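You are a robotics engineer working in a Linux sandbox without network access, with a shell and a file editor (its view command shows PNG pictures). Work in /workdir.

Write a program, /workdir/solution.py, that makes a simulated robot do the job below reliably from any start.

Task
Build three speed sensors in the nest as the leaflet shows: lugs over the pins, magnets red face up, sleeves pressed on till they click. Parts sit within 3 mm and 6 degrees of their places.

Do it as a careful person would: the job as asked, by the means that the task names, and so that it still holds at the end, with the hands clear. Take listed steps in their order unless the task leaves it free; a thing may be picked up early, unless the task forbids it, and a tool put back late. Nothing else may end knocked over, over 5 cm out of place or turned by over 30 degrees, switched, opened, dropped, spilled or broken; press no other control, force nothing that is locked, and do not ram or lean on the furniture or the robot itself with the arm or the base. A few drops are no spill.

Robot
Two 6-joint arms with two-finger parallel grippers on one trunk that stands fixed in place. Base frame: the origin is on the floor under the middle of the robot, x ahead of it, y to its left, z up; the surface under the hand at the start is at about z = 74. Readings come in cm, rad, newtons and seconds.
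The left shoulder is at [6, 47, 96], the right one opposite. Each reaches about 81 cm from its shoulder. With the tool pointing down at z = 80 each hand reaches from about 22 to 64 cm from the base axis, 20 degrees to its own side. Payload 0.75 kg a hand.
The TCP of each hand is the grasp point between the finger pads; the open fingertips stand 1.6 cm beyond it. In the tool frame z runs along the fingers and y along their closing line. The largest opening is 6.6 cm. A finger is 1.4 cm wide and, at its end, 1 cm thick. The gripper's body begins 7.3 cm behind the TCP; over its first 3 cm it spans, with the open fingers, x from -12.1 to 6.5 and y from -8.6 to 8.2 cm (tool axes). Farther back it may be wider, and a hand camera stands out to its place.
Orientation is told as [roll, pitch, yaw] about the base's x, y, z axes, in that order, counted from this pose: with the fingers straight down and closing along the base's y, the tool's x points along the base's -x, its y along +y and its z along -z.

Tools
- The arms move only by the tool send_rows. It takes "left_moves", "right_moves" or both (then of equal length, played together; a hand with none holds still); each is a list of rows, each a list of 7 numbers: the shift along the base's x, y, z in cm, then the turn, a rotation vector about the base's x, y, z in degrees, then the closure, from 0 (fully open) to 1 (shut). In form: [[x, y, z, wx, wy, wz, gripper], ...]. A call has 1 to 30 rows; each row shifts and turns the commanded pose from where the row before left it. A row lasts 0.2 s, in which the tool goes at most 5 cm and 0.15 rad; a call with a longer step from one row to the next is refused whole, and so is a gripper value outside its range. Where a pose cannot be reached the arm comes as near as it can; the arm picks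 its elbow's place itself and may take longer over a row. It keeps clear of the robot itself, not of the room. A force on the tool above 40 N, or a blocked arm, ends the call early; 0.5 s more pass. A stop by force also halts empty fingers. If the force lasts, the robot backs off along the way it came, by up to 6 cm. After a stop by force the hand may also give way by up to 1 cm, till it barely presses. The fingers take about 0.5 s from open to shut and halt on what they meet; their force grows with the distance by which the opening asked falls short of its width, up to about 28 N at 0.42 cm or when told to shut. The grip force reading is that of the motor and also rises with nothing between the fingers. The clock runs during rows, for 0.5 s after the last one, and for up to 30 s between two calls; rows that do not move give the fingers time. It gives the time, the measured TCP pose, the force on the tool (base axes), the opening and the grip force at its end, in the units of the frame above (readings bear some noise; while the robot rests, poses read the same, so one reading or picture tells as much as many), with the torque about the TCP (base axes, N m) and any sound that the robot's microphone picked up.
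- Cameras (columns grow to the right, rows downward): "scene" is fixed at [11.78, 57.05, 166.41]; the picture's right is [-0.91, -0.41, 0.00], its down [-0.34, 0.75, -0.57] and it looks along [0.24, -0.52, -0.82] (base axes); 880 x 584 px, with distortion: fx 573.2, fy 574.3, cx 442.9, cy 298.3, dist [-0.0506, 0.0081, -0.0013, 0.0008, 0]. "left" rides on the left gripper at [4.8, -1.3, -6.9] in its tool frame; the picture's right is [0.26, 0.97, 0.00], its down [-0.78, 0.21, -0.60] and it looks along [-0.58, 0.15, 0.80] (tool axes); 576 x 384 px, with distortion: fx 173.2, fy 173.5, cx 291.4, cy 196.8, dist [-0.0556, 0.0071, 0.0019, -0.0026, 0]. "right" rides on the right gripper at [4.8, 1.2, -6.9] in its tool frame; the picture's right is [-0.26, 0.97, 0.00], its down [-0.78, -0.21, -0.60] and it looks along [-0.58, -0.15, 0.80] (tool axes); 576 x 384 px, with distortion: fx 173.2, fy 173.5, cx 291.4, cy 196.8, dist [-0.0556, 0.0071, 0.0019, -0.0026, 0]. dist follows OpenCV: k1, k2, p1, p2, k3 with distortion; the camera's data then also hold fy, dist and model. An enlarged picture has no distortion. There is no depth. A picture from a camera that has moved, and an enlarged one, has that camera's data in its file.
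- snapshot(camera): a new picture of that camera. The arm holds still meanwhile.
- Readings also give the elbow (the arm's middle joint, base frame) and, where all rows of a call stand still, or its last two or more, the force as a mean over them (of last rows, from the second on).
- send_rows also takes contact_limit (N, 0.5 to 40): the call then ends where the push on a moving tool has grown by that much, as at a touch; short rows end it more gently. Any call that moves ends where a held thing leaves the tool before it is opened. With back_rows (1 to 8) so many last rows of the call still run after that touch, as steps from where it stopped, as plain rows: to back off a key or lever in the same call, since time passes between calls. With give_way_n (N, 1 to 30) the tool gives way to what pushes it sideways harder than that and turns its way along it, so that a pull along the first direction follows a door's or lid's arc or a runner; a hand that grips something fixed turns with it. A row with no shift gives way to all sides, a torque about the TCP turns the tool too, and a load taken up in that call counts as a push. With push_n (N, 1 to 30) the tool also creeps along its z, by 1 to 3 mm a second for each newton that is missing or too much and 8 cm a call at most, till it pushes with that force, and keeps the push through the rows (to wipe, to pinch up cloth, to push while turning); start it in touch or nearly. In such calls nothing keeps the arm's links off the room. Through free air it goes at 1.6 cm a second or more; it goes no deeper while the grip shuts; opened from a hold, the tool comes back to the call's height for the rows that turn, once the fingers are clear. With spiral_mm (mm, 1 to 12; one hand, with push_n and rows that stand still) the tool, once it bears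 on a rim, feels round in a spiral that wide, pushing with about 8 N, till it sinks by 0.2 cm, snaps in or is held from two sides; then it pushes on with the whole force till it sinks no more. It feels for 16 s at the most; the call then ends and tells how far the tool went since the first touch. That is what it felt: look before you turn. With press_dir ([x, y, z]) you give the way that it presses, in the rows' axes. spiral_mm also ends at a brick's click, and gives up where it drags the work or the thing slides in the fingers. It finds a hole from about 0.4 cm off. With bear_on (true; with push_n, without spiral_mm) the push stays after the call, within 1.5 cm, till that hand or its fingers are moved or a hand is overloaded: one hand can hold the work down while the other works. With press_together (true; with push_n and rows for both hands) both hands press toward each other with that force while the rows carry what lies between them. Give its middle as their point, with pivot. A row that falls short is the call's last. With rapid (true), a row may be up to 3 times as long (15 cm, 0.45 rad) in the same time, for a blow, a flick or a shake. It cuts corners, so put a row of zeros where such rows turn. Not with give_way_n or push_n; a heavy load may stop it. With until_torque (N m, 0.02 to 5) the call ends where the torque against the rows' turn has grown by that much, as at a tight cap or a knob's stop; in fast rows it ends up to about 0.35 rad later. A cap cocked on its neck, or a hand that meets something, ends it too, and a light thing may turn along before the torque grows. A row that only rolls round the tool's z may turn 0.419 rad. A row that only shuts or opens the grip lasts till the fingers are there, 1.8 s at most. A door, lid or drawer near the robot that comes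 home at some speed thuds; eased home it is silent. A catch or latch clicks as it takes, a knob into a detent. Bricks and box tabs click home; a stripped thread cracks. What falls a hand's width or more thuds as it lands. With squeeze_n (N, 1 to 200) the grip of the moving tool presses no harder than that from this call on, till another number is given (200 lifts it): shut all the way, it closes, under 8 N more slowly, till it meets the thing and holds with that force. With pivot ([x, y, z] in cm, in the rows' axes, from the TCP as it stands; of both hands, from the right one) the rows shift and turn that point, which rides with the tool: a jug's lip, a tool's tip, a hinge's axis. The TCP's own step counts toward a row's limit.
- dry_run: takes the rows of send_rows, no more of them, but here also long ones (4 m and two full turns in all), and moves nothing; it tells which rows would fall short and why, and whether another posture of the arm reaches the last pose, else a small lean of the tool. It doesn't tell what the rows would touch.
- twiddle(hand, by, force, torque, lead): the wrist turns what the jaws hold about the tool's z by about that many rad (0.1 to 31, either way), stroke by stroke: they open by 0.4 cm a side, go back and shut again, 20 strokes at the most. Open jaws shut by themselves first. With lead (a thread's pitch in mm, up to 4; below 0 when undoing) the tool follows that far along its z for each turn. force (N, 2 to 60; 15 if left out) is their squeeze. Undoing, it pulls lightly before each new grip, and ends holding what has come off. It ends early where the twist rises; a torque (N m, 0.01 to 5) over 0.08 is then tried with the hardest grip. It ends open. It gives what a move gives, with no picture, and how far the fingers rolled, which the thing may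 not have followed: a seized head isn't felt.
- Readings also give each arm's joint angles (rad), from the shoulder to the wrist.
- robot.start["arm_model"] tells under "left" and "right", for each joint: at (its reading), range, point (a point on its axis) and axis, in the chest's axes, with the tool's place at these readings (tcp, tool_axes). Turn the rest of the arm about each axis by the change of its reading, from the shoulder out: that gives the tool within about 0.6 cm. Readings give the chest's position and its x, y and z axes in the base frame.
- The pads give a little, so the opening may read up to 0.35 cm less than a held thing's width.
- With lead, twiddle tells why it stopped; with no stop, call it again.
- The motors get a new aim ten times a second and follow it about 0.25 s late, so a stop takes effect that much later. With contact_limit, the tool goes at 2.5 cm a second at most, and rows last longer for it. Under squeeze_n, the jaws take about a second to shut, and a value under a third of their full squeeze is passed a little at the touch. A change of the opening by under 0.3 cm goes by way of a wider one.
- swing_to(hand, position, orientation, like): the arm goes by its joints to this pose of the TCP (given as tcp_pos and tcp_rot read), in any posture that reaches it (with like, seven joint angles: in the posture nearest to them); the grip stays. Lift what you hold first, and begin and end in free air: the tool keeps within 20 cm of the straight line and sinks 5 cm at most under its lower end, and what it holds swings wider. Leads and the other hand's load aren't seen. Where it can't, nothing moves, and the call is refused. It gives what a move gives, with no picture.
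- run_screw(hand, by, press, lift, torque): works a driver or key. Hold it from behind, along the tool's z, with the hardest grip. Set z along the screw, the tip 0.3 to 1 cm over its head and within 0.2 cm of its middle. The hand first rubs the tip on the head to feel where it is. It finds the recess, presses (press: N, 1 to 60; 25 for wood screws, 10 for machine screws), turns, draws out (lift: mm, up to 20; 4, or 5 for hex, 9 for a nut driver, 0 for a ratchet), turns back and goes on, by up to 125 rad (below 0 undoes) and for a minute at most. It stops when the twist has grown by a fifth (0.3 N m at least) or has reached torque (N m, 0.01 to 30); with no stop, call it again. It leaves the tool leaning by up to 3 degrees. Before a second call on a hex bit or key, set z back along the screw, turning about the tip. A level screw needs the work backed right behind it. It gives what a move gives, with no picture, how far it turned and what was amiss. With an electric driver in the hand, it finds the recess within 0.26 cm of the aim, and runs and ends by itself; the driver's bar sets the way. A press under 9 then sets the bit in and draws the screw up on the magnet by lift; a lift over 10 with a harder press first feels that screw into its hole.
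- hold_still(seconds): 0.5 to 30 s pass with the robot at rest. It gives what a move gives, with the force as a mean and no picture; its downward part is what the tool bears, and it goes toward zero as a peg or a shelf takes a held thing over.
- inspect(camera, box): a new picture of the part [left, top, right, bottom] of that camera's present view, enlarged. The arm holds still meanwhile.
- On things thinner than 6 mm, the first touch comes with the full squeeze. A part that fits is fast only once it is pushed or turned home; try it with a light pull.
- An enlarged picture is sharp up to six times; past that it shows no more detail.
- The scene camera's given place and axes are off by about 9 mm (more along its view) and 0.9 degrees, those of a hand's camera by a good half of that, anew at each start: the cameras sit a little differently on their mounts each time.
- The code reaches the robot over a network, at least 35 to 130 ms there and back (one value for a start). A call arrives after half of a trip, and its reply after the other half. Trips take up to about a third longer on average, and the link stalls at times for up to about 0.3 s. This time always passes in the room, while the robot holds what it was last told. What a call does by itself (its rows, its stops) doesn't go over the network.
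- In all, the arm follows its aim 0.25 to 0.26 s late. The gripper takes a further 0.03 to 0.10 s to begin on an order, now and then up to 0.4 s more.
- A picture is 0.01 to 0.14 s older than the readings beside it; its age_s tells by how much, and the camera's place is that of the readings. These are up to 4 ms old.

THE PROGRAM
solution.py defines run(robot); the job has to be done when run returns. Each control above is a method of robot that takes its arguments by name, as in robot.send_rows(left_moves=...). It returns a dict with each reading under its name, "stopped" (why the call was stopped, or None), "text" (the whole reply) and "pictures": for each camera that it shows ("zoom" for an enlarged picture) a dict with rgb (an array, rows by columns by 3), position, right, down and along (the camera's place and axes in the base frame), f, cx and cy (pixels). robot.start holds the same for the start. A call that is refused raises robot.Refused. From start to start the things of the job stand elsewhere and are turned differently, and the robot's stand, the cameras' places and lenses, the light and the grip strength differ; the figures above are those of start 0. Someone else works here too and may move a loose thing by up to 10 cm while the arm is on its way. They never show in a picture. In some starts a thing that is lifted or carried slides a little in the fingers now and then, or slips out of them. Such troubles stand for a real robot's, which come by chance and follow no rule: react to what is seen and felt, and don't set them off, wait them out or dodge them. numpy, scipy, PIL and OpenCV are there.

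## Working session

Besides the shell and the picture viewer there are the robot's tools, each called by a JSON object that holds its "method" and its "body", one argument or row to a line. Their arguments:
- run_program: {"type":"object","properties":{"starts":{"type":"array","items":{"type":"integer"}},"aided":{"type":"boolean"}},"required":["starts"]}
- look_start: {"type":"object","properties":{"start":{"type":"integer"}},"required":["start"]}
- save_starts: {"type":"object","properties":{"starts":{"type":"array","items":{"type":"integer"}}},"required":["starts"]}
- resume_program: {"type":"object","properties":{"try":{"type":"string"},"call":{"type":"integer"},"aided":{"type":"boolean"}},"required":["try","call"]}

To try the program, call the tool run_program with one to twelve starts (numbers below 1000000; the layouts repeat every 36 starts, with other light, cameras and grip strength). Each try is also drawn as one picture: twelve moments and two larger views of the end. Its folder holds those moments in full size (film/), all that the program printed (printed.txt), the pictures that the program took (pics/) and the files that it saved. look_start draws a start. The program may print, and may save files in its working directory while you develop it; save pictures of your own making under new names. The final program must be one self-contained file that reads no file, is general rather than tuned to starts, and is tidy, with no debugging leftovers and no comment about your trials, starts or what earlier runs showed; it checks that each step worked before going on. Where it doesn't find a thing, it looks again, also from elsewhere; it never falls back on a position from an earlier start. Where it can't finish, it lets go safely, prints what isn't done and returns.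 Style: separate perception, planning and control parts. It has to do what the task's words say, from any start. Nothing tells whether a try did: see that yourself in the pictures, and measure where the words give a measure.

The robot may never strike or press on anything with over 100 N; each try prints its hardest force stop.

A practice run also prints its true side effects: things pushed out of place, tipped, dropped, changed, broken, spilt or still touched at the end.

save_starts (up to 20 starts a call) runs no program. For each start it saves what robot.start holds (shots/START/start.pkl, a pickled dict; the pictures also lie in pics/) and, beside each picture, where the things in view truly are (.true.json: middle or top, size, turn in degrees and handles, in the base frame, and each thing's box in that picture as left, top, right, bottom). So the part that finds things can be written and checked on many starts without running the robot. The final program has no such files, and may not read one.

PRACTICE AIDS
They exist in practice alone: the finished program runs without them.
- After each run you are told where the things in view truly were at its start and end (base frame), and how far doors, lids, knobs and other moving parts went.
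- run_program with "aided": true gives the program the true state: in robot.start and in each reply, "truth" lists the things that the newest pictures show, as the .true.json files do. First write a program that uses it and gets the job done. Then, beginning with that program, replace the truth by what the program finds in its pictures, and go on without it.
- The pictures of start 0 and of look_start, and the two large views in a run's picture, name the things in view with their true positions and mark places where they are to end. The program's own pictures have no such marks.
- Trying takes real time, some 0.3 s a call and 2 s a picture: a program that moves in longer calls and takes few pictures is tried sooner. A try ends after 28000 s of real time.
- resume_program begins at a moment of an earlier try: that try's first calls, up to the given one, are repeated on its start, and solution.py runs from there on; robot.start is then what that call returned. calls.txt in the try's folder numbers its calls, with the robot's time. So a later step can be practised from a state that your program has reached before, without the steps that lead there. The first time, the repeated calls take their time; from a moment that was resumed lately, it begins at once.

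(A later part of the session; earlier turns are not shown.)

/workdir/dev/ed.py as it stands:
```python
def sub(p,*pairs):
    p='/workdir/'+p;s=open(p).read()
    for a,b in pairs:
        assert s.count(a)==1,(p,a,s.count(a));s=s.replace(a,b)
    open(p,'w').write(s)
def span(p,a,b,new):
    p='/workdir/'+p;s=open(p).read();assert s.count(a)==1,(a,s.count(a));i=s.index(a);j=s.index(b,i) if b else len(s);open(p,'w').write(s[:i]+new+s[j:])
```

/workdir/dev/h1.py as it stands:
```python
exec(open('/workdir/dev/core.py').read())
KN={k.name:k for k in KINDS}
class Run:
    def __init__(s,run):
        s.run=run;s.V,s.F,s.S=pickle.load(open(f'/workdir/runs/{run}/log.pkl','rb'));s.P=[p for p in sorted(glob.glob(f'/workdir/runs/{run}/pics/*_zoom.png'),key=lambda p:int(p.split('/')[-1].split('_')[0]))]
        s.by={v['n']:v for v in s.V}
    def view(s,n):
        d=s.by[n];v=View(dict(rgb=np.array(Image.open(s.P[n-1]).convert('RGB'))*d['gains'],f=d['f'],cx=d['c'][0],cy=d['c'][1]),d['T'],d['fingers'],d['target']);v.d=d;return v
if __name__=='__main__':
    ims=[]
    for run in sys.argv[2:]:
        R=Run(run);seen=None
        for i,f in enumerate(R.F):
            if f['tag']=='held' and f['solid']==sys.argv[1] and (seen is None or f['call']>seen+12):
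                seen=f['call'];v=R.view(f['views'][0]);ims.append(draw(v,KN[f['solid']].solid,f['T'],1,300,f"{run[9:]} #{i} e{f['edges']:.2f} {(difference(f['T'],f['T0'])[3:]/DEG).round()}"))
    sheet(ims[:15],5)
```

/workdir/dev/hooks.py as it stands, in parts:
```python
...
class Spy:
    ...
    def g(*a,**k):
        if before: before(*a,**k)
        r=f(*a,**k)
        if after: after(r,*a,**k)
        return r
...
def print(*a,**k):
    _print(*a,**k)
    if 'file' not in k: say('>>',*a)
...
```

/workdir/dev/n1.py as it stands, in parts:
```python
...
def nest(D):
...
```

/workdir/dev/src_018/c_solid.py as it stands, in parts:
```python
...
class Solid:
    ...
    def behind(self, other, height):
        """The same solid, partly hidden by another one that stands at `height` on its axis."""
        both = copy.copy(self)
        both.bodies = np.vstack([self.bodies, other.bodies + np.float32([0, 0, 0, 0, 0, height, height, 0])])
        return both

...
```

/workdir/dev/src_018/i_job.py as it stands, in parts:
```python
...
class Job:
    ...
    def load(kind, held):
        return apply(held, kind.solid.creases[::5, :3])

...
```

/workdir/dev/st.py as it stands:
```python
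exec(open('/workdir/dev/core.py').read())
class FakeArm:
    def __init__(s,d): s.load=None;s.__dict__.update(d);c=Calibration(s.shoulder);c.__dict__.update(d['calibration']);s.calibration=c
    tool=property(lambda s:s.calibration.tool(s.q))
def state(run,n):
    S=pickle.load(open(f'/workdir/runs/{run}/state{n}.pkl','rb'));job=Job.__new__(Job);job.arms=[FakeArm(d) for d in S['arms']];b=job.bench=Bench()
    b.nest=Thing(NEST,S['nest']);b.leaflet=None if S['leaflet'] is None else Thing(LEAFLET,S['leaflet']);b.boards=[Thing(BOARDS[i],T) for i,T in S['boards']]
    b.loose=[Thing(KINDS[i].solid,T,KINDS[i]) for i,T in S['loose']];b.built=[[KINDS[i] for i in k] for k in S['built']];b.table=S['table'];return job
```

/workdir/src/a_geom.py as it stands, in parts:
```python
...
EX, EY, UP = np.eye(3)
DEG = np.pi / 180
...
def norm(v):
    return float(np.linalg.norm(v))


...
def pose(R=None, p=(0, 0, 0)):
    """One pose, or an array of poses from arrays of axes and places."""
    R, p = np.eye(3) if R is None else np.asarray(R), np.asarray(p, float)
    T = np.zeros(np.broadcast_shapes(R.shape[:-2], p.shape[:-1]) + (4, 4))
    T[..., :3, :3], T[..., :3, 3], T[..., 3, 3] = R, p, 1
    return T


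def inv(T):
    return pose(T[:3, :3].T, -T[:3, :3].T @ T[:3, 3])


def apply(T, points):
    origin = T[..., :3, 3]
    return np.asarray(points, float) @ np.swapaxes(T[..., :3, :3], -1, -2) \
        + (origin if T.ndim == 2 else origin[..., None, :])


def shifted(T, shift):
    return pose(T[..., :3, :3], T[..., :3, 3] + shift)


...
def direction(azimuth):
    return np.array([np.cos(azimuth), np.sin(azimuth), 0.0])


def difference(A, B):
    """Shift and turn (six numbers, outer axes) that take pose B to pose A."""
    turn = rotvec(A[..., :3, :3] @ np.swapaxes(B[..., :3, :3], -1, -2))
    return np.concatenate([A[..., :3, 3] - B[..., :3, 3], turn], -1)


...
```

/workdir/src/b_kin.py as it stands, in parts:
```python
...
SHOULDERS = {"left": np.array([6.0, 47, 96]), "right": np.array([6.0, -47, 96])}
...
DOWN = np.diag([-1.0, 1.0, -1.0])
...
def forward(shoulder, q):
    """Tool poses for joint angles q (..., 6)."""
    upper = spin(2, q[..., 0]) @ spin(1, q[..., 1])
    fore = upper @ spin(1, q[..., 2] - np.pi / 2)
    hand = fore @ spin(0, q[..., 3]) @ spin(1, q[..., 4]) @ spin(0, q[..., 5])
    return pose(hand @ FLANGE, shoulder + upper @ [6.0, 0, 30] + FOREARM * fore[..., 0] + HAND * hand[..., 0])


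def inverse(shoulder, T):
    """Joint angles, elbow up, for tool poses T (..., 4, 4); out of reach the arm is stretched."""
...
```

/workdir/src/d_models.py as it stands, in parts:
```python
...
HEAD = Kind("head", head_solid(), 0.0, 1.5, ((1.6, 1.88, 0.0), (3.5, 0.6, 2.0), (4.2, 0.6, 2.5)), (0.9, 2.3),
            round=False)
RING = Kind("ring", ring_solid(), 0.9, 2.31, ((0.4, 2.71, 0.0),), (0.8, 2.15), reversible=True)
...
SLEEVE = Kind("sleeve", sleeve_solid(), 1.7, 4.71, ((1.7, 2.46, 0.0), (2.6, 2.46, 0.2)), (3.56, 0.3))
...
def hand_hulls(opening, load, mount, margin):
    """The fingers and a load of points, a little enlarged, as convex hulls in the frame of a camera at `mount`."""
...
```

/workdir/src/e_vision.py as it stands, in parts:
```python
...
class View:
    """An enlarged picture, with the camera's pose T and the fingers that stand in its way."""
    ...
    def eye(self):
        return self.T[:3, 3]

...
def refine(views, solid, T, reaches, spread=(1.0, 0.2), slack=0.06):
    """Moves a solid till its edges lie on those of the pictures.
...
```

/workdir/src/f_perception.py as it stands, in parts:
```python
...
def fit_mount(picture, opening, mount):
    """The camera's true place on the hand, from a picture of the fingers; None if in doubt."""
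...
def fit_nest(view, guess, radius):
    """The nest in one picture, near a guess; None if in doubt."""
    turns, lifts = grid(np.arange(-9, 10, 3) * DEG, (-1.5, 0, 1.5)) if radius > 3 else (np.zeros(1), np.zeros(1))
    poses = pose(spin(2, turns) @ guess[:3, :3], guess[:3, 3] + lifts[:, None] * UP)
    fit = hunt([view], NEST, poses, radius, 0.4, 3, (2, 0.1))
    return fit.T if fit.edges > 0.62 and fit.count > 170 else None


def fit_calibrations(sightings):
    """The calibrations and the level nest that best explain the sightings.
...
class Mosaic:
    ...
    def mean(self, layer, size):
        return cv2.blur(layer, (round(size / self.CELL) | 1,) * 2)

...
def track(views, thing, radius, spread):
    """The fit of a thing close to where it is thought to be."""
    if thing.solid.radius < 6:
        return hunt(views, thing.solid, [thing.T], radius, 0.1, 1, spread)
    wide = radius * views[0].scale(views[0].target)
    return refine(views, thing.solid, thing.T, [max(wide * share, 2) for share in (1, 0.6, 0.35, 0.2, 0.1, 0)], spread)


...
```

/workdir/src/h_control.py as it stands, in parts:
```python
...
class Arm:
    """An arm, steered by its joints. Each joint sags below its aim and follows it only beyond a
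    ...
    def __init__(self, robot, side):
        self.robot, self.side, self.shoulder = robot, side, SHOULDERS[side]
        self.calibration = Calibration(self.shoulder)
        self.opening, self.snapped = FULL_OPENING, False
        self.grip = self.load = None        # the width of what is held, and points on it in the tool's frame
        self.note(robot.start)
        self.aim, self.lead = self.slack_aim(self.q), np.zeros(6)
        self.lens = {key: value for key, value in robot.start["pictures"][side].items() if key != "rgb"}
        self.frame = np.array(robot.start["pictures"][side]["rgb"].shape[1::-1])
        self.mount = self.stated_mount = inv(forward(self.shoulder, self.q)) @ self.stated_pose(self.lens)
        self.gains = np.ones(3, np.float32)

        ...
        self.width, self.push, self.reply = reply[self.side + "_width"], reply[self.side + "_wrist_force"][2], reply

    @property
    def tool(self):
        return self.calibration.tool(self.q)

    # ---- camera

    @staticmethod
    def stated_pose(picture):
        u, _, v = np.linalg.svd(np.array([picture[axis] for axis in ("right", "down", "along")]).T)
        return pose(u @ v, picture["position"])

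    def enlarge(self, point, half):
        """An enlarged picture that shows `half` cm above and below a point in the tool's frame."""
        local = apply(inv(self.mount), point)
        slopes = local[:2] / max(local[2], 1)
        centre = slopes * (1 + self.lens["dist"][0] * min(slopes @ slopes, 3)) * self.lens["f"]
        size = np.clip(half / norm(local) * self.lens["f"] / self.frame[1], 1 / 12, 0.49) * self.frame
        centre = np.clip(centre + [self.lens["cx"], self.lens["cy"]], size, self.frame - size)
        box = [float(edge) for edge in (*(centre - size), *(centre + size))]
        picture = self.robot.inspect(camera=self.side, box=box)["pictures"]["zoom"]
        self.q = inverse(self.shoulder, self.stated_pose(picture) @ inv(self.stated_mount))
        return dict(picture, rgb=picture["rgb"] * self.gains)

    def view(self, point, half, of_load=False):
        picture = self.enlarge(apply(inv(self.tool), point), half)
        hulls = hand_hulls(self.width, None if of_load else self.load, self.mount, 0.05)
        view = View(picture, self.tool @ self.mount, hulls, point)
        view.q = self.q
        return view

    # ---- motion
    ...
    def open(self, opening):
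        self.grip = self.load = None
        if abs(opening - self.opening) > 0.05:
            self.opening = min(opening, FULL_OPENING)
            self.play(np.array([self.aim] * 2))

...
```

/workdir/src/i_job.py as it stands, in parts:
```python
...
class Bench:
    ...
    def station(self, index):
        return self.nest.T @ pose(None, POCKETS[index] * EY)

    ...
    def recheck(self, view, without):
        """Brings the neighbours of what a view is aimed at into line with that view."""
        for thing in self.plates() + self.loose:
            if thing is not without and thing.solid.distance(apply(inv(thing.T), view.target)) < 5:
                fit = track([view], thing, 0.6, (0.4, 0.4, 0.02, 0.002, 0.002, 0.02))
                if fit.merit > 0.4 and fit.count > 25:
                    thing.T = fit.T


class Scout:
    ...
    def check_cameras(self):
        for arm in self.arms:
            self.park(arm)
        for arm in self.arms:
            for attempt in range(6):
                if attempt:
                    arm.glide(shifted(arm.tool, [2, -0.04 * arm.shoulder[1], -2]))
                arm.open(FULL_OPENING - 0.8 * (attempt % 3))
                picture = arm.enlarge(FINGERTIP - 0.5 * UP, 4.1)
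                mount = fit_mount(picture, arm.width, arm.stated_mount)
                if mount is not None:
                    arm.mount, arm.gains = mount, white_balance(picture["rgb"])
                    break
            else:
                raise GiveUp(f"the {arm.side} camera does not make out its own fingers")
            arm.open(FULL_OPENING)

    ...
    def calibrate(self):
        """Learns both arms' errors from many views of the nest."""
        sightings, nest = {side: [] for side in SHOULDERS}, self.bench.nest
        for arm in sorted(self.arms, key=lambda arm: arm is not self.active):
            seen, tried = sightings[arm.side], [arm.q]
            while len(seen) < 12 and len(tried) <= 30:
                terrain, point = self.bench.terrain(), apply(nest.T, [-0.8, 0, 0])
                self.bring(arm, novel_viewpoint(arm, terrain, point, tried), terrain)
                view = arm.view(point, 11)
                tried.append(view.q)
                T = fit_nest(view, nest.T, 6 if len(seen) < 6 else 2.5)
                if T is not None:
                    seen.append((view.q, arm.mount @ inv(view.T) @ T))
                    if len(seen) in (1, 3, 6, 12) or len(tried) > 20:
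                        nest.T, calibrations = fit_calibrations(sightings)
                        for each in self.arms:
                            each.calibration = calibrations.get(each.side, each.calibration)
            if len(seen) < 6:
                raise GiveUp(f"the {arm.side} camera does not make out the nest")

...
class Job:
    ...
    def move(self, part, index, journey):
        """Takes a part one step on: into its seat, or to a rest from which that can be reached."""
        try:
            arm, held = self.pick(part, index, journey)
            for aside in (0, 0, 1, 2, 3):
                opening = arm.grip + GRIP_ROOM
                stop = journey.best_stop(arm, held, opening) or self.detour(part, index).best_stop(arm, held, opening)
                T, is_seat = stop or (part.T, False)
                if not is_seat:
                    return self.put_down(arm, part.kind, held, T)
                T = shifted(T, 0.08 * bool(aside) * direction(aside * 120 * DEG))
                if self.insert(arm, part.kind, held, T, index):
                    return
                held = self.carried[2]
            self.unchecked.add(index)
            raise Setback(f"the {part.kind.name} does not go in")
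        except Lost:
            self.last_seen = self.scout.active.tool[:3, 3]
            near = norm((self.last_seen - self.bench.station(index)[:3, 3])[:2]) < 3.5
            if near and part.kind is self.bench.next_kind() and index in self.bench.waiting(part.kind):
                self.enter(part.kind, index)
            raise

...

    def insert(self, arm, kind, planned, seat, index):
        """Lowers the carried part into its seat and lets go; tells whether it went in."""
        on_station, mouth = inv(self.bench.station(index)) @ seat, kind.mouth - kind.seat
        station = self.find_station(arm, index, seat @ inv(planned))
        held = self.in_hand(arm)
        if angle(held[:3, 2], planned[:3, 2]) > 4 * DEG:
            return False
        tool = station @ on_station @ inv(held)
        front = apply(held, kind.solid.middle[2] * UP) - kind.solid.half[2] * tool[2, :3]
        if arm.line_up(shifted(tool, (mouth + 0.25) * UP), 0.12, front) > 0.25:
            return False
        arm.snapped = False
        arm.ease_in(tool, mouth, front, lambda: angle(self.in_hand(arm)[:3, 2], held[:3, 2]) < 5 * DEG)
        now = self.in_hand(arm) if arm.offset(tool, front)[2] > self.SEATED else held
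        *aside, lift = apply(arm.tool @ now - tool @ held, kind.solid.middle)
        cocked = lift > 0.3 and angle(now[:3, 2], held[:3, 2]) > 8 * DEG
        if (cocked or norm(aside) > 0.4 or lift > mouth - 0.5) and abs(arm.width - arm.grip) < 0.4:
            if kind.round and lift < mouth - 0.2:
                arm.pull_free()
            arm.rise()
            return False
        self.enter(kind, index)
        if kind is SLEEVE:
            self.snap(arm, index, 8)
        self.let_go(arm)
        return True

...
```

View /tmp/m.png

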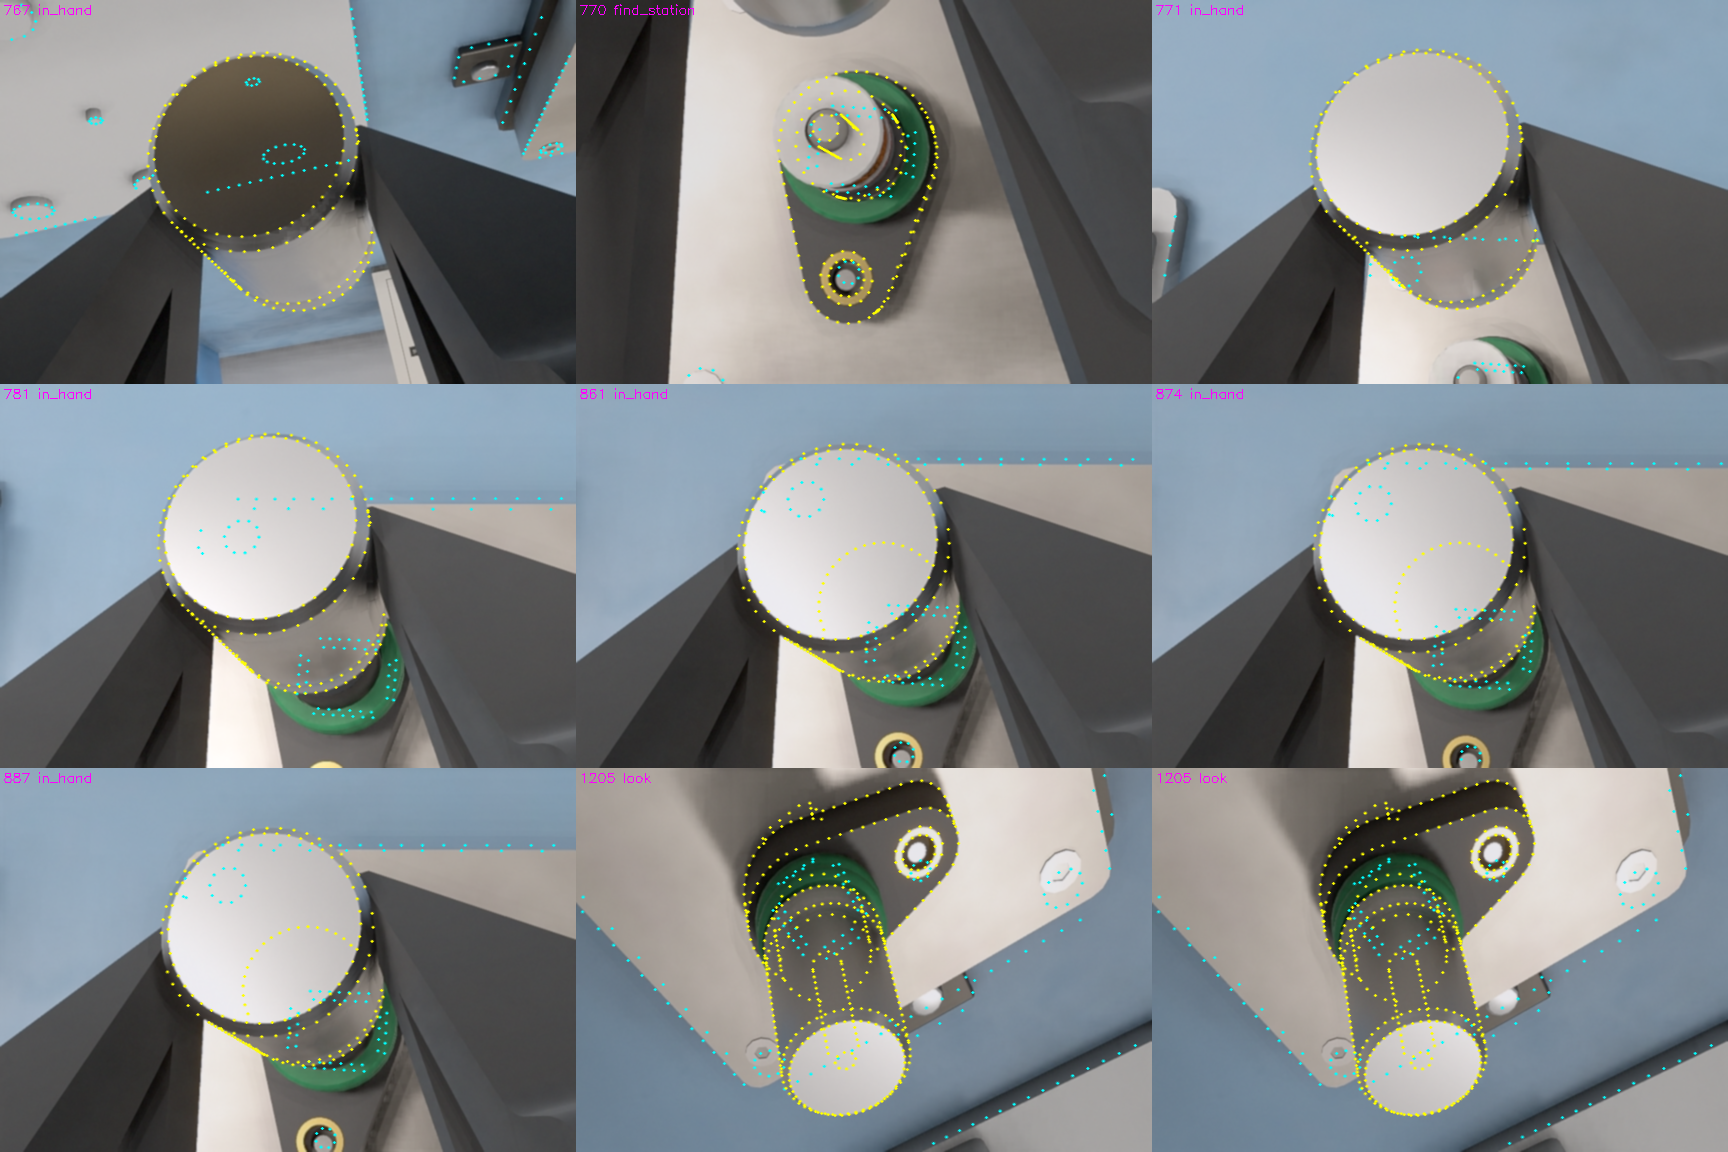

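```bash
cd /workdir && export OMP_NUM_THREADS=1 && cat > dev/u5.py <<'E'
src=open('/workdir/dev/h1.py').read().split("if __name__")[0];exec(src)
R=Run(sys.argv[1]);ims=[]
st=None
for i,f in enumerate(R.F):
    if f['tag']=='fit_station' and R.by[f['views'][0]]['by']=='find_station': st=f['T']
    if f['tag']=='held' and f['solid']=='sleeve' and st is not None and norm((f['T'][:3,3]-st[:3,3])[:2])<0.5 and f['T'][2,3]-st[2,3]<5.2 and f['call']>int(sys.argv[2]):
        v=R.view(f['views'][0]);d=v.d
        held=d['mount']@inv(v.T)@f['T'];load=apply(held,SLEEVE.solid.creases[::5,:3])
        v.fingers=hand_hulls(d['width'],load,d['mount'],0.08)
        solid=HEAD.solid.behind(RING.solid,RING.seat)
        h=refine([v],solid,st,(10,6,4,3,2),(0.3,0.3,0.01,0.002,0.002,0.002))
        r=refine([v],RING.solid,st@pose(None,RING.seat*UP),(10,6,4,3,2),(0.3,0.3,0.01,0.002,0.002,0.002))
        print(f['call'],'head',(10*(h.T[:2,3]-st[:2,3])).round(1),f'e{h.edges:.2f} n{h.count}','ring',(10*(r.T[:2,3]-st[:2,3])).round(1),f'e{r.edges:.2f} n{r.count}','sleeve',(10*(f['T'][:2,3]-st[:2,3])).round(1),'z',round(f['T'][2,3]-st[2,3],2),'tilt',(f['T'][:2,2]/DEG).round(1))
E
python3 dev/u5.py 030_start75 700; sed -n 1,45p src/e_vision.py | grep -n "fingers\|hulls"
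```

```text
781 head [-1.1  0.3] e0.62 n48 ring [0.1 1. ] e0.92 n77 sleeve [-0.   0.7] z 4.6 tilt [-0.5 -0.4]
800 head [-1.  -0.7] e0.97 n39 ring [0.3 1. ] e0.57 n23 sleeve [-1.7 -1.4] z 2.08 tilt [-0.6 -1.3]
805 head [-1.1 -0.7] e0.70 n46 ring [-0. -0.] e0.00 n0 sleeve [-3.  -2.2] z 1.82 tilt [ 0.5 -4. ]
861 head [-0.   0.6] e0.86 n50 ring [-0.   0.6] e0.73 n64 sleeve [0.1 0.9] z 4.61 tilt [-0.4 -0.5]
874 head [0.1 0.3] e0.87 n53 ring [ 0.1 -0. ] e0.84 n75 sleeve [ 0.9 -1. ] z 4.62 tilt [-0.4 -0.3]
887 head [0.2 0.2] e0.88 n52 ring [0.3 0. ] e0.76 n67 sleeve [ 0.6 -0.2] z 4.63 tilt [-0.4 -0.4]
900 head [-0.  0.] e0.92 n50 ring [-0.1 -0.3] e0.92 n71 sleeve [ 0.4 -1.3] z 4.62 tilt [-0.4 -0.5]
913 head [-0.1  0.1] e0.82 n56 ring [-0.1  0. ] e0.83 n70 sleeve [ 0.9 -0. ] z 4.6 tilt [-0.1 -0.2]
978 head [0.  0.1] e0.82 n60 ring [-0.  -0.2] e0.88 n52 sleeve [ 1.4 -4.6] z 4.61 tilt [-0.5 -0.1]
991 head [0.4 0.5] e0.87 n63 ring [0.3 0.2] e0.86 n49 sleeve [ 1.1 -3.8] z 4.66 tilt [-0.7 -0.1]
1010 head [0.1 0.3] e0.91 n66 ring [0.1 0. ] e0.81 n47 sleeve [ 0.2 -3.7] z 4.59 tilt [-0.7 -0.3]
1085 head [-0.2  0.1] e0.78 n45 ring [-0.  -0.1] e0.90 n86 sleeve [ 0.8 -0.6] z 4.6 tilt [-0.6 -0.5]
1130 head [0.6 0.3] e0.83 n64 ring [0.5 0.3] e0.80 n51 sleeve [-0.4 -2.2] z 4.86 tilt [ 0.1 -0.8]
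1131 head [0.6 0.3] e0.84 n64 ring [0.5 0.2] e0.78 n49 sleeve [-0.4 -2.3] z 4.86 tilt [ 0.2 -0.8]
1144 head [0.4 0.4] e0.86 n58 ring [0.3 0.6] e0.72 n68 sleeve [1.6 0.6] z 4.6 tilt [-0.9 -0.5]
33:    """An enlarged picture, with the camera's pose T and the fingers that stand in its way."""
35:    def __init__(self, picture, T, fingers=(), target=None):
40:        self.T, self.fingers, self.target = T, fingers, target
```

```bash
cd /workdir && export OMP_NUM_THREADS=1 && ./lg 030_start75 956 1012 "recheck\|STATE\|confirm" 150 | grep -v lined; python3 - <<'E'
src=open('/workdir/dev/h1.py').read().split("if __name__")[0];exec(src)
R=Run('030_start75')
for c,kw,r in R.S:
    if 774<=c<=781 or 968<=c<=978: print(c,np.array(r['right_joint angles']),np.array(r['right_tcp_pos']),r['right_wrist_force'])
E
```

```text
956 closed 2.38 22.8
958 #171 held sleeve e0.85 c1.00 n183 moved [0.03 -0.01 -0.02] [0.03 0.04 -0.62]
958 stop ('[46.41 4.13 78.2] tilt 0.0 yaw 14', True)
962 #172 fit_station head e0.78 c0.93 n200 moved [0.03 -0.38 -0.03] [0.07 -0.05 0.07]
963 #173 held sleeve e0.85 c1.00 n183 moved [0. 0. 0.01] [-0.09 -0.15 0.]
977 lowered: left 3.08 rt [2. -0.1] turn [0.3 -0.5 0.] Fz 7.5 [-0.7 -0.2] [1.3 0.2]
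978 #174 held sleeve e0.82 c1.00 n178 moved [-0. -0. 0.] [-0.22 0.03 -0.]
979 stop ('[46.41 4.13 78.2] tilt 0.0 yaw 14', True)
981 #175 fit_station head e0.81 c0.95 n194 moved [0.02 -0.39 -0.07] [0.08 -0.02 0.1]
982 #176 held sleeve e0.84 c1.00 n179 moved [0. 0. -0.] [0.06 -0.05 -0.]
990 lowered: left 3.12 rt [2.5 0.9] turn [0.3 -0.6 0.5] Fz 6.7 [-0.6 0.3] [0.6 0.5]
991 #177 held sleeve e0.80 c1.00 n178 moved [-0. -0. 0.] [-0.2 0.03 -0.]
992 stop ('[46.41 4.13 78.2] tilt 0.0 yaw 14', True)
994 #178 fit_station head e0.84 c0.92 n198 moved [0.03 -0.39 -0.04] [0.08 -0.03 0.2]
995 #179 held sleeve e0.84 c1.00 n178 moved [0. 0. -0.] [0.1 -0.04 0.]
1009 lowered: left 3.09 rt [1.8 0.8] turn [0.5 -0.6 0.4] Fz 9.4 [0.6 0.1] [1.2 0.9]
1010 #180 held sleeve e0.80 c1.00 n178 moved [-0. -0.01 0.] [-0.24 0.01 -0.]
1011 stop ('[46.41 4.13 78.2] tilt 0.0 yaw 14', True)
774 [ 1.117  0.846  0.     1.227 -1.129  0.717 -1.52 ] [44.33  4.65 84.86] [-1.1, -1.0, 3.1]
775 [ 1.115  0.852  0.     1.227 -1.131  0.71  -1.52 ] [44.35  4.62 84.42] [-2.8, -3.8, 3.8]
776 [ 1.115  0.855  0.     1.229 -1.148  0.702 -1.504] [44.45  4.74 84.34] [1.9, 5.4, 3.8]
777 [ 1.115  0.859  0.     1.232 -1.157  0.698 -1.492] [44.41  4.69 84.1 ] [1.7, 5.3, 3.9]
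778 [ 1.115  0.86   0.     1.237 -1.164  0.698 -1.48 ] [44.39  4.58 83.87] [2.2, 4.9, 4.3]
779 [ 1.115  0.864  0.     1.243 -1.183  0.684 -1.457] [44.35  4.78 83.59] [1.4, 5.8, 5.5]
780 [ 1.115  0.864  0.     1.248 -1.199  0.675 -1.447] [44.38  4.81 83.55] [2.3, 8.6, 6.0]
968 [ 1.082  0.862  0.     1.136 -0.867  0.747 -1.798] [45.04  4.37 84.55] [1.1, 2.6, 4.4]
969 [ 1.082  0.864  0.     1.145 -0.873  0.728 -1.787] [44.92  4.47 84.14] [1.5, 5.6, 4.1]
970 [ 1.08   0.846  0.     1.108 -0.833  0.785 -1.843] [45.22  4.3  86.04] [1.0, 5.5, 4.6]
971 [ 1.082  0.848  0.     1.122 -0.838  0.768 -1.829] [45.02  4.38 85.52] [2.4, 5.6, 4.6]
972 [ 1.08   0.855  0.     1.129 -0.845  0.757 -1.82 ] [45.03  4.34 85.  ] [-0.1, -0.3, 3.8]
973 [ 1.08   0.859  0.     1.138 -0.862  0.742 -1.799] [45.    4.37 84.55] [3.0, 5.9, 2.9]
974 [ 1.08   0.86   0.     1.141 -0.867  0.737 -1.791] [45.01  4.35 84.47] [2.0, 4.7, 3.8]
975 [ 1.08   0.866  0.     1.145 -0.873  0.735 -1.785] [45.    4.29 84.03] [0.3, 1.7, 3.9]
976 [ 1.08   0.869  0.     1.15  -0.89   0.719 -1.766] [45.02  4.46 83.88] [2.4, 7.5, 4.7]
977 [ 1.082  0.869  0.     1.154 -0.902  0.714 -1.754] [45.05  4.5  83.87] [2.6, 6.7, 7.5]
```

```bash
cd /workdir && export OMP_NUM_THREADS=1 && grep "recheck nest\|stop .*True" runs/030_start75/log.txt | sed 's/  */ /g' | awk '{n=substr($1,2)+0; if(n>690)print}' | cut -c1-120 | uniq -f2 | head -30; grep -h "recheck nest" runs/0{27,28,30}*/log.txt | sed 's/  */ /g;s/\[ /[/g' | awk '{e=substr($6,2);n=substr($8,2);x=substr($10,2);y=$11; m=sqrt(x*x+y*y); if(e>0.4&&n>25)print int(m*20)/2}' | sort -n | uniq -c | tr '\n' ';'
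```

```text
[727 1193s] stop ('[46.33 -3.37 78.2 ] tilt 0.0 yaw 30', True)
[767 1246s] stop ('[46.41 4.13 78.2 ] tilt 0.0 yaw 14', True)
[811 1303s] stop ('[46.41 4.13 78.2 ] tilt 0.0 yaw 29', True)
[848 1364s] stop ('[46.41 4.13 78.2 ] tilt 0.0 yaw 14', True)
[945 1507s] #169 recheck nest e0.62 c1.00 n53 moved [-0.08 0.47 -0. ] [ 0. -0. -0.04]
[958 1524s] stop ('[46.41 4.13 78.2 ] tilt 0.0 yaw 14', True)
[1072 1670s] stop ('[46.34 4.59 78.2 ] tilt 0.0 yaw 15', True)
[1176 1805s] stop ('[46.34 4.59 78.2 ] tilt 0.0 yaw 14', True)
      6 0;      8 0.5;      6 1;      1 2;      1 4.5;
```

```bash
cd /workdir && export OMP_NUM_THREADS=1 && python3 - <<'E'
src=open('/workdir/dev/h1.py').read().split("if __name__")[0];exec(src)
exec(open('/workdir/dev/st.py').read().split('\n',1)[1])
R=Run('030_start75');job=state('030_start75',833);arm=job.arms[1]
S={c:r for c,kw,r in R.S};K={c:kw for c,kw,r in R.S}
def tool(r):
    T=pose(Rotation.from_euler("xyz", r["right_tcp_rot"]).as_matrix() @ DOWN,r['right_tcp_pos']);return arm.calibration.tool(inverse(arm.shoulder,T))
for c in (781,861,874,887,900,913):
    f=[f for f in R.F if f['call']==c][0];v=R.by[f['views'][0]];Tp=v['T']@inv(v['mount']);held=inv(Tp)@f['T']
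    st=[g for g in R.F if g['tag']=='fit_station' and g['call']<c][-1]['T']
    print(c,[(10*((tool(S[k])@held)[:3,3]-st[:3,3]-[0,0,4.7])).round(1) for k in (c-4,c-3,c-2,c-1)],(10*(f['T'][:3,3]-st[:3,3]-[0,0,4.7])).round(1))
E
```

```text
781 [array([0.1, 0.2, 4.3]), array([-0.1, -0.8,  2.1]), array([-0.3,  1.5, -0.6]), array([ 0.2,  1.9, -0.9])] [-0.   0.7 -1. ]
861 [array([ 1.7, -0.8,  4.9]), array([-0.4,  0.4,  3.1]), array([-0.1, -0. , -0.2]), array([ 0.5,  2.5, -0.5])] [ 0.1  0.9 -0.9]
874 [array([-1.1,  1.3,  5.7]), array([ 0.3, -0.8,  2.8]), array([ 0.8,  0.1, -0.5]), array([ 1. ,  0.7, -0.6])] [ 0.9 -1.  -0.8]
887 [array([-0.6,  1.2,  5.4]), array([-0.3, -0.3,  2.5]), array([ 0.3,  0.3, -0.6]), array([ 0.5,  1.4, -0.2])] [ 0.6 -0.2 -0.7]
900 [array([-1.5,  0.3,  5.2]), array([ 0.1, -1. ,  3.5]), array([ 0.3, -0.2, -0.4]), array([ 0.7,  0.2, -0.5])] [ 0.4 -1.3 -0.8]
913 [array([ 1.4, -0.3,  5.6]), array([ 0.6, -0.2,  1.9]), array([ 0.9, -0.2, -0.6]), array([ 1.2,  1.4, -0.5])] [ 0.9 -0.  -1. ]
```

```bash
cd /workdir && export OMP_NUM_THREADS=1 && python3 - <<'E'
src=open('/workdir/dev/h1.py').read().split("if __name__")[0];exec(src)
exec(open('/workdir/dev/st.py').read().split('\n',1)[1])
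R=Run('030_start75');job=state('030_start75',833);arm=job.arms[1]
S={c:r for c,kw,r in R.S};K={c:kw for c,kw,r in R.S}
def tool(r):
    T=pose(Rotation.from_euler("xyz", r["right_tcp_rot"]).as_matrix() @ DOWN,r['right_tcp_pos']);return arm.calibration.tool(inverse(arm.shoulder,T))
for v in R.V:
    c=v['call']
    if 750<c<900 and v['side']=='right' and c-1 in S:
        print(c,v['by'],(difference(v['T']@inv(v['mount']),tool(S[c-1]))*[10,10,10,57,57,57]).round(1),len(K[c-1]['right_moves']))
print(np.array(K[779]['right_moves']),np.array(K[780]['right_moves']))
E
```

```text
752 look [-0.7 -0.   0.3  0.  -0.1  0.1] 2
754 pick [-0.3 -0.1  0.1  0.1 -0.1  0.1] 14
758 pick [-0.5  0.2  0.1  0.  -0.   0.1] 8
767 in_hand [-0.  -0.1  0.2  0.  -0.   0.1] 11
770 find_station [-0.2 -1.6 -0.4 -0.1 -0.1 -0. ] 28
781 in_hand [-0.3 -1.3 -0.2 -0.  -0.1  0. ] 2
784 find_station [-0.3 -1.6 -0.4 -0.  -0.1 -0. ] 4
800 in_hand [-0.3 -1.6 -0.3 -0.1 -0.1  0.1] 8
805 in_hand [-0.1 -1.5 -0.4 -0.1 -0.1 -0. ] 8
810 find_station [-0.3 -1.7 -0.1 -0.1 -0.1  0. ] 5
813 find_station [-0.2 -1.5 -0.2  0.  -0.1 -0. ] 11
816 find_station [-0.3 -1.8 -0.5 -0.1 -0.1 -0. ] 8
820 in_hand [-0.5  0.2  0.1 -0.   0.   0.1] 25
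833 look [-0.3 -0.2  0.2 -0.  -0.   0. ] 2
835 pick [-0.7 -0.2  0.2  0.  -0.  -0. ] 9
839 pick [-0.6 -0.   0.4 -0.  -0.1  0.1] 8
848 in_hand [-0.5 -0.   0.4 -0.  -0.1  0.1] 11
851 find_station [-0.3 -1.5 -0.3 -0.  -0.1  0.1] 24
861 in_hand [-0.4 -1.6 -0.5 -0.1 -0.1 -0. ] 2
864 find_station [-0.4 -1.9 -0.2 -0.1 -0.1  0.1] 5
874 in_hand [-0.2 -1.8 -0.2 -0.  -0.1  0. ] 2
877 find_station [-0.2 -1.5 -0.1 -0.1 -0.1 -0. ] 5
887 in_hand [ 0.1 -1.6 -0.5 -0.  -0.1 -0. ] 2
890 find_station [-0.3 -1.8 -0.4 -0.1 -0.2 -0.1] 5
[[-0.007  0.01  -0.272  0.162 -0.044  0.168  1.   ]
 [-0.016  0.013 -0.117  0.069 -0.016  0.087  1.   ]] [[ 0.244 -0.237 -0.277  0.025  0.013 -0.201  1.   ]
 [-0.233  0.149 -0.119  0.01   0.007  0.289  1.   ]]
```

```bash
cd /workdir && export OMP_NUM_THREADS=1 && cat > dev/u6.py <<'E'
src=open('/workdir/dev/h1.py').read().split("if __name__")[0];exec(src)
for run in sys.argv[1:]:
  R=Run(run);S={c:r for c,kw,r in R.S}
  for side in SHOULDERS:
    A=[];y=[];rots=[]
    for v in R.V:
        c=v['call']
        if v['side']==side and c-1 in S:
            j=json.load(open(R.P[v['n']-1][:-4]+'.json'));r=S[c-1]
            Rm=Rotation.from_euler("xyz", r[side+"_tcp_rot"]).as_matrix() @ DOWN
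            A.append(np.c_[Rm,np.eye(3)]);y.append(np.array(j['position'])-r[side+'_tcp_pos'])
    A=np.vstack(A);y=np.concatenate(y);x=np.linalg.lstsq(A,y,rcond=None)[0];res=(A@x-y).reshape(-1,3)
    x3=np.linalg.lstsq(A[:,:3],y,rcond=None)[0];res3=(A[:,:3]@x3-y).reshape(-1,3)
    print(run,side,len(res),x.round(3),'rms mm',(10*res.std(0)).round(2),'without b',(10*res3.std(0)).round(2))
print(list(j.keys()))
E
python3 dev/u6.py 030_start75 030_start83 030_start48 028_start55
```

```text
030_start75 left 73 [ 4.78  -1.264 -6.931 -0.023 -0.033  0.079] rms mm [0.14 0.14 0.16] without b [0.3  0.22 0.16]
030_start75 right 146 [ 4.778  1.266 -6.937 -0.036 -0.081 -0.016] rms mm [0.15 0.17 0.15] without b [0.2  0.21 0.19]
030_start83 left 93 [ 4.777 -1.266 -6.937  0.052  0.023  0.094] rms mm [0.17 0.22 0.16] without b [0.29 0.36 0.2 ]
030_start83 right 170 [ 4.777  1.265 -6.934  0.098  0.054 -0.019] rms mm [0.18 0.2  0.21] without b [0.35 0.42 0.3 ]
030_start48 left 88 [ 4.778 -1.267 -6.944 -0.015  0.028  0.05 ] rms mm [0.17 0.17 0.17] without b [0.2  0.22 0.18]
030_start48 right 120 [ 4.779  1.267 -6.942 -0.033  0.061 -0.014] rms mm [0.16 0.16 0.17] without b [0.3  0.28 0.18]
028_start55 left 56 [ 4.78  -1.269 -6.94   0.051 -0.005  0.078] rms mm [0.16 0.15 0.18] without b [0.28 0.26 0.2 ]
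028_start55 right 106 [ 4.777  1.265 -6.952  0.094 -0.001 -0.032] rms mm [0.16 0.17 0.17] without b [0.3  0.35 0.22]
['position', 'right', 'down', 'along', 'f', 'cx', 'cy', 'age_s']
```

```bash
cd /workdir && export OMP_NUM_THREADS=1 && sed -n 61,94p src/b_kin.py && cat > dev/u7.py <<'E'
src=open('/workdir/dev/h1.py').read().split("if __name__")[0];exec(src)
exec(open('/workdir/dev/st.py').read().split('\n',1)[1])
import os
for run in sys.argv[1:]:
  R=Run(run);S={c:r for c,kw,r in R.S}
  n0=min(int(f[5:-4]) for f in os.listdir(f'runs/{run}') if f.startswith('state'));job=state(run,n0);nest=job.bench.nest.T
  A={s:[] for s in SHOULDERS};B={s:[] for s in SHOULDERS}
  for v in R.V:
    if v['by']=='calibrate':
        arm=[a for a in job.arms if a.side==v['side']][0];side=arm.side
        j=json.load(open(R.P[v['n']-1][:-4]+'.json'));r=S[v['call']-1]
        qp=inverse(arm.shoulder,Arm.stated_pose(j)@inv(arm.stated_mount))
        qr=inverse(arm.shoulder,pose(Rotation.from_euler("xyz", r[side+"_tcp_rot"]).as_matrix() @ DOWN,r[side+'_tcp_pos']))
        view=R.view(v['n']);view.T=arm.calibration.tool(qp)@arm.mount
        T=fit_nest(view,nest,2.5)
        if T is not None:
            seen=arm.mount@inv(view.T)@T;A[side].append((qp,seen));B[side].append((qr,seen))
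  for name,X in (('pic',A),('read',B)):
    N,C=fit_calibrations(X)
    g=np.array([difference(C[s].tool(q)@seen,N) for s in X for q,seen in X[s]])*[10,10,10,57,57,57]
    print(run,name,N[:2,3].round(2),np.sqrt((g**2).mean(0)).round(2))
E
python3 dev/u7.py 030_start75 030_start83 028_start55
```

```text
def joint_loads(shoulder, q):
    """The pull of the hand's weight on each joint, in units of a usual load."""
    heights = forward(shoulder, q[..., None, :] + 1e-4 * np.eye(7, 6, -1))[..., 2, :] @ [-2, 0, -10, 1]
    return (heights[..., :1] - heights[..., 1:]) / 1e-4 / [30, 30, 30, 10, 10, 2]


class Calibration:
    """What lies between an arm's joint readings and the true place of its tool.

    The values, in units of their usual size: joint offsets, joint sag under load, a small shift
    and turn at the flange, and the height of the stand.
    """
    USUAL = np.r_[0.02, 0.01, 0.01, 0.05, 0.05, 0.05, 1e-5, 0.003, 0.003, 0.004, 0.004, 0.002,
                  [0.15] * 3, [0.005] * 3, 0.15]

    def __init__(self, shoulder, values=0.0):
        self.offsets, self.sag, flange, lift = np.split(values * self.USUAL, [6, 12, 18])
        self.shoulder, self.flange = shoulder + lift * UP, nudged(np.eye(4), flange)

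    def errors(self, q):
        return self.offsets + self.sag * joint_loads(self.shoulder, q)

    def tool(self, q):
        return forward(self.shoulder, q + self.errors(q)) @ self.flange

    def slopes(self, q, point):
        """How a point in the tool's frame shifts, and how the tool turns, with each joint (columns)."""
        poses = self.tool(q + 1e-4 * np.eye(7, 6, -1)) @ pose(None, point)
        return difference(poses[1:], poses[0]).T / 1e-4

    def joints(self, T):
        """The joint readings at which the tool truly is at T."""
        q = inverse(self.shoulder, T @ inv(self.flange))
        return q - self.errors(q - self.offsets)
030_start75 pic [46.28 -3.3 ] [0.18 0.19 0.31 0.09 0.17 0.04]
030_start75 read [46.34 -3.22] [0.21 0.21 0.36 0.1  0.17 0.06]
030_start83 pic [42.35  1.78] [0.37 0.31 0.53 0.1  0.16 0.08]
030_start83 read [42.28  1.72] [0.4  0.31 0.54 0.1  0.17 0.07]
028_start55 pic [41.69 -7.3 ] [0.34 0.4  0.37 0.12 0.2  0.07]
028_start55 read [41.61 -7.3 ] [0.34 0.37 0.4  0.12 0.19 0.08]
```

```bash
cd /workdir && export OMP_NUM_THREADS=1 && python3 - <<'E'
exec(open('dev/ed.py').read())
sub('src/h_control.py',
('''        self.mount = self.stated_mount = inv(forward(self.shoulder, self.q)) @ self.stated_pose(self.lens)
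''','''        u, _, v = np.linalg.svd(np.array([self.lens[axis] for axis in ("right", "down", "along")]).T)
        self.mount = inv(forward(self.shoulder, self.q)) @ pose(u @ v, self.lens["position"])
'''),
('''    @staticmethod
    def stated_pose(picture):
        u, _, v = np.linalg.svd(np.array([picture[axis] for axis in ("right", "down", "along")]).T)
        return pose(u @ v, picture["position"])

''',''),
('''        self.q = inverse(self.shoulder, self.stated_pose(picture) @ inv(self.stated_mount))
''',''),
('''        view = View(picture, self.tool @ self.mount, hulls, point)
        view.q = self.q
        return view
''','''        return View(picture, self.tool @ self.mount, hulls, point)
'''))
sub('src/i_job.py',('fit_mount(picture, arm.width, arm.stated_mount)','fit_mount(picture, arm.width, arm.mount)'),
('tried.append(view.q)','tried.append(arm.q)'),('seen.append((view.q, ','seen.append((arm.q, '),
('fit = track([view], thing, 0.6, (0.4,','fit = track([view], thing, 0.25 if thing is self.nest else 0.6, (0.4,'),
('''                T = shifted(T, 0.08 * bool(aside) * direction(aside * 120 * DEG))
                if self.insert(arm, part.kind, held, T, index):''','''                on_station = inv(self.bench.station(index)) @ T
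                on_station[:2, 3] = 0.08 * bool(aside) * direction(aside * 120 * DEG)[:2]
                if self.insert(arm, part.kind, held, on_station, index):'''),
('''    def insert(self, arm, kind, planned, seat, index):
        """Lowers the carried part into its seat and lets go; tells whether it went in."""
        on_station, mouth = inv(self.bench.station(index)) @ seat, kind.mouth - kind.seat
''','''    def insert(self, arm, kind, planned, on_station, index):
        """Lowers the carried part into its seat and lets go; tells whether it went in."""
        seat, mouth = self.bench.station(index) @ on_station, kind.mouth - kind.seat
'''),
('''        if (cocked or norm(aside) > 0.4 or lift > mouth - 0.5) and abs(arm.width - arm.grip) < 0.4:
''','''        astray = cocked or norm(aside) > 0.4 or lift > mouth - 0.5
        if astray and not arm.snapped and abs(arm.width - arm.grip) < 0.4:
'''))
E
grep -n "\.q\b" src/e_vision.py src/f_perception.py | head; grep ">>" runs/030_start83/log.txt | cut -c1-60 | head -5;  ./lg 030_start83 200 560 "recheck\|STATE\|lined\|fit_station\|gauge" 150 | sed 's/turn \[[^]]*\]//' | awk '/(held|confirm)/ && /e0\.[789]/ {next} /grasp/ && last==$3$7$9 {next} /grasp/{last=$3$7$9} {print}' | cut -c1-135 | head -80
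```

```text
[338 759s] >> Setback: a head is not where it was seen
[382 873s] >> Setback: a head is not where it was seen
[577 1277s] >> Setback: the head does not go in
[592 1315s] >> Setback: a head is not where it was seen
[1020 1955s] >> Setback: a coil is not where it was seen
206 lowered: left 0.15 rt [0.8 -0.1]  Fz 10.8 [0. 0.3] [-0. -0.1] z75.84 z75.56 z75.32 z75.04 z74.99
212 MOVE head [52.06 6.02 75.33] tilt 89.9 yaw 46 to 0 stops 289
212 grasp left cost 22.4 d 0.6 lean 23 az -44 q [-0.73 0.97 1.03 0.05 0.74 0.03]
225 closed 0.47 33.2
227 stop ('[32.21 21.25 75.69] tilt 106.7 yaw -23', False)
236 lowered: left 0.49 rt [-0.4 0.6]  Fz 14.3 [-0.9 -0.2] z74.18
239 MOVE head [30.51 -9.88 74.97] tilt 107.1 yaw 89 to 0 stops 289
239 grasp right cost 23.6 d 0.6 lean 2 az -5 q [1.03 0.61 1.75 -0.01 0.72 1.13]
253 closed 0.46 31.9
255 stop None
255 stop None
257 #30 held head e0.51 c0.64 n67 moved [-0.04 -0.11 -0.02] [1.48 0.1 1.09]
263 lowered: left 1.11 rt [0.5 -0.1]  Fz 18.4
266 MOVE head [31.02 20.07 75.05] tilt 106.7 yaw -23 to 0 stops 289
266 grasp left cost 13.6 d 0.6 lean -32 az -109 q [-1.09 0.72 1.67 0.46 1.17 0.52]
269 grasp left cost 14.1 d 0.6 lean -33 az -108 q [-1.09 0.73 1.67 0.47 1.18 0.5]
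282 closed 0.49 23.9
284 stop ('[30.82 7. 75.5] tilt 0.0 yaw -0', False)
295 lowered: left 0.52 rt [-0.2 -1.1]  Fz 10.5 [0.5 0.6] z78.93
298 MOVE head [29.92 6.91 77.32] tilt 0.1 yaw 1 to 1 stops 1
298 grasp left cost 0.1 d 1.88 lean 8 az -59 q [-1.02 0.59 1.68 -0.01 0.74 0.02]
312 closed 1.75 22.5
314 stop ('[42.33 1.8 76.5] tilt 0.0 yaw -0', True)
316 #38 find_station nest e0.82 c1.00 n91 moved [0.07 0.03 -0.02] [-0.04 -0.01 0.06]
330 lowered: left 0.14 rt [1.1 -0.1]  Fz 8.5 [-0.7 0.2] [-0.9 0.] z76.02 z75.69 z75.39 z75.12 z74.98
336 MOVE head [30.45 -9.79 75.76] tilt 106.9 yaw 90 to 0 stops 289
336 grasp left cost 23.2 d 1.88 lean 32 az -5 q [-1.34 1.11 0.8 0.6 1.17 -1.46]
338 #41 confirm head e0.49 c0.47 n226 moved [-0.19 -0.06 -0.2] [-0.39 -2.44 -2.33]
338 >> Setback: a head is not where it was seen
348 #42 identify head e0.86 c0.62 n447 [30.62 -9.71 75.01] tilt 106.8 yaw 87
348 MOVE head [30.62 -9.71 75.01] tilt 106.8 yaw 87 to 0 stops 289
348 grasp right cost 23.6 d 0.6 lean 2 az -8 q [1.03 0.62 1.74 -0.01 0.73 1.17]
361 closed 0.47 31.4
363 #46 held head e0.39 c1.00 n66 moved [-0.18 -0.2 -0.09] [0.42 0.49 1.53]
363 stop ('[50.57 -11.31 75.69] tilt 106.7 yaw 173', False)
365 #47 held head e0.42 c0.88 n72 moved [-0.27 1.07 0.41] [-5.96 3.3 1.91]
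376 lowered: left 0.90 rt [2.4 -0.2]  Fz 18.6 [2.4 -0.2]
379 MOVE head [51.2 -12.92 75.53] tilt 108.0 yaw 173 to 0 stops 289
379 grasp right cost 15.7 d 0.6 lean -33 az -102 q [0.46 0.77 1.56 0.86 0.63 1.58]
382 #48 confirm head e0.27 c0.70 n243 moved [0.74 0.03 -0.06] [-2.47 -1.06 -0.92]
382 >> Setback: a head is not where it was seen
391 #49 identify head e0.54 c0.65 n469 [51.75 -13.25 75.3] tilt 87.1 yaw 164
393 #50 identify head e0.46 c0.66 n697 [51.74 -13.18 75.44] tilt 92.0 yaw 163
397 #51 identify sleeve e0.20 c1.00 n367 [61.5 -20.58 76.47] tilt 21.3 yaw -45
401 #52 identify coil e0.79 c0.89 n385 [36.66 -14.79 74.77] tilt 0.2 yaw 0
405 #53 identify sleeve e0.16 c1.00 n395 [50.17 -0.66 74.81] tilt 111.3 yaw -89
409 #54 identify coil e0.73 c0.75 n410 [36.75 -23.61 75.55] tilt 0.0 yaw -0
413 #55 identify sleeve e0.82 c1.00 n342 [50.25 -3.09 75.69] tilt 0.1 yaw 0
450 leaflet [63.25 1.08 74.] tilt 0.0 yaw -8
465 boards ['[40.22 -27.81 74.] tilt 0.0 yaw 1', '[46.84 31.98 74.] tilt 0.0 yaw -0']
469 #56 identify head e0.84 c0.69 n456 [51.76 -13.18 75.18] tilt 90.0 yaw 164
469 MOVE head [51.76 -13.18 75.18] tilt 90.0 yaw 164 to 0 stops 289
469 grasp right cost 6.1 d 0.6 lean 37 az 74 q [0.43 0.74 1.62 1.03 0.61 -1.67]
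482 closed 0.46 27.3
484 stop ('[42.32 -5.7 76.5] tilt 0.0 yaw -0', True)
487 #60 find_station nest e0.87 c1.00 n119 moved [-0.07 -0.02 -0.13] [0.04 -0.13 0.04]
488 #61 held head e0.00 c0.00 n0 moved [0. 0. 0.] [0. 0. 0.]
494 lowered: left 1.79 rt [0.7 0.1]  Fz 8.1 [-1.1 -0.2]
495 bear 3 [41.76 -4.77 81.96] [-4.4, -1.5, 9.5]
497 #62 held head e0.00 c0.00 n0 moved [0. 0. 0.] [0. 0. 0.]
498 #63 held head e0.00 c0.00 n0 moved [0. 0. 0.] [0. 0. 0.]
499 stop ('[42.32 -5.7 76.5] tilt 0.0 yaw -0', True)
501 #64 find_station nest e0.86 c1.00 n122 moved [-0.08 -0.01 -0.09] [0.03 -0.13 0.04]
502 #65 held head e0.00 c0.00 n0 moved [0. 0. 0.] [0. 0. 0.]
517 lowered: left 1.64 rt [1. 0.1]  Fz 8.0 [-0. -0.2] [0.3 -0.3]
518 bear 3 [41.81 -4.7 81.86] [5.7, 6.4, 7.8]
520 #66 held head e0.00 c0.00 n0 moved [0. 0. 0.] [0. 0. 0.]
521 #67 held head e0.00 c0.00 n0 moved [0. 0. 0.] [0. 0. 0.]
522 stop ('[42.32 -5.7 76.5] tilt 0.0 yaw -0', True)
524 #68 find_station nest e0.96 c0.93 n136 moved [-0.08 -0.01 -0.1] [0.04 -0.05 0.03]
525 #69 held head e0.00 c0.00 n0 moved [0. 0. 0.] [0. 0. 0.]
534 lowered: left 1.53 rt [1.9 0.9]  Fz 7.4 [0.1 -0.1] [-0.3 0.]
535 #70 held head e0.00 c0.00 n0 moved [0. 0. 0.] [0. 0. 0.]
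536 stop ('[42.32 -5.7 76.5] tilt 0.0 yaw -0', True)
538 #71 find_station nest e0.86 c1.00 n122 moved [-0.07 -0.02 -0.1] [0.04 -0.13 0.05]
539 #72 held head e0.00 c0.00 n0 moved [0. 0. 0.] [0. 0. 0.]
554 lowered: left 1.47 rt [1.4 1.4]  Fz 8.4 [0.5 0.2] [0. 0.3] z76.22
555 #73 held head e0.00 c0.00 n0 moved [0. 0. 0.] [0. 0. 0.]
556 stop ('[42.32 -5.7 76.5] tilt 0.0 yaw -0', True)
558 #74 find_station nest e0.87 c1.00 n123 moved [-0.07 0. -0.09] [0.05 -0.14 0.04]
```

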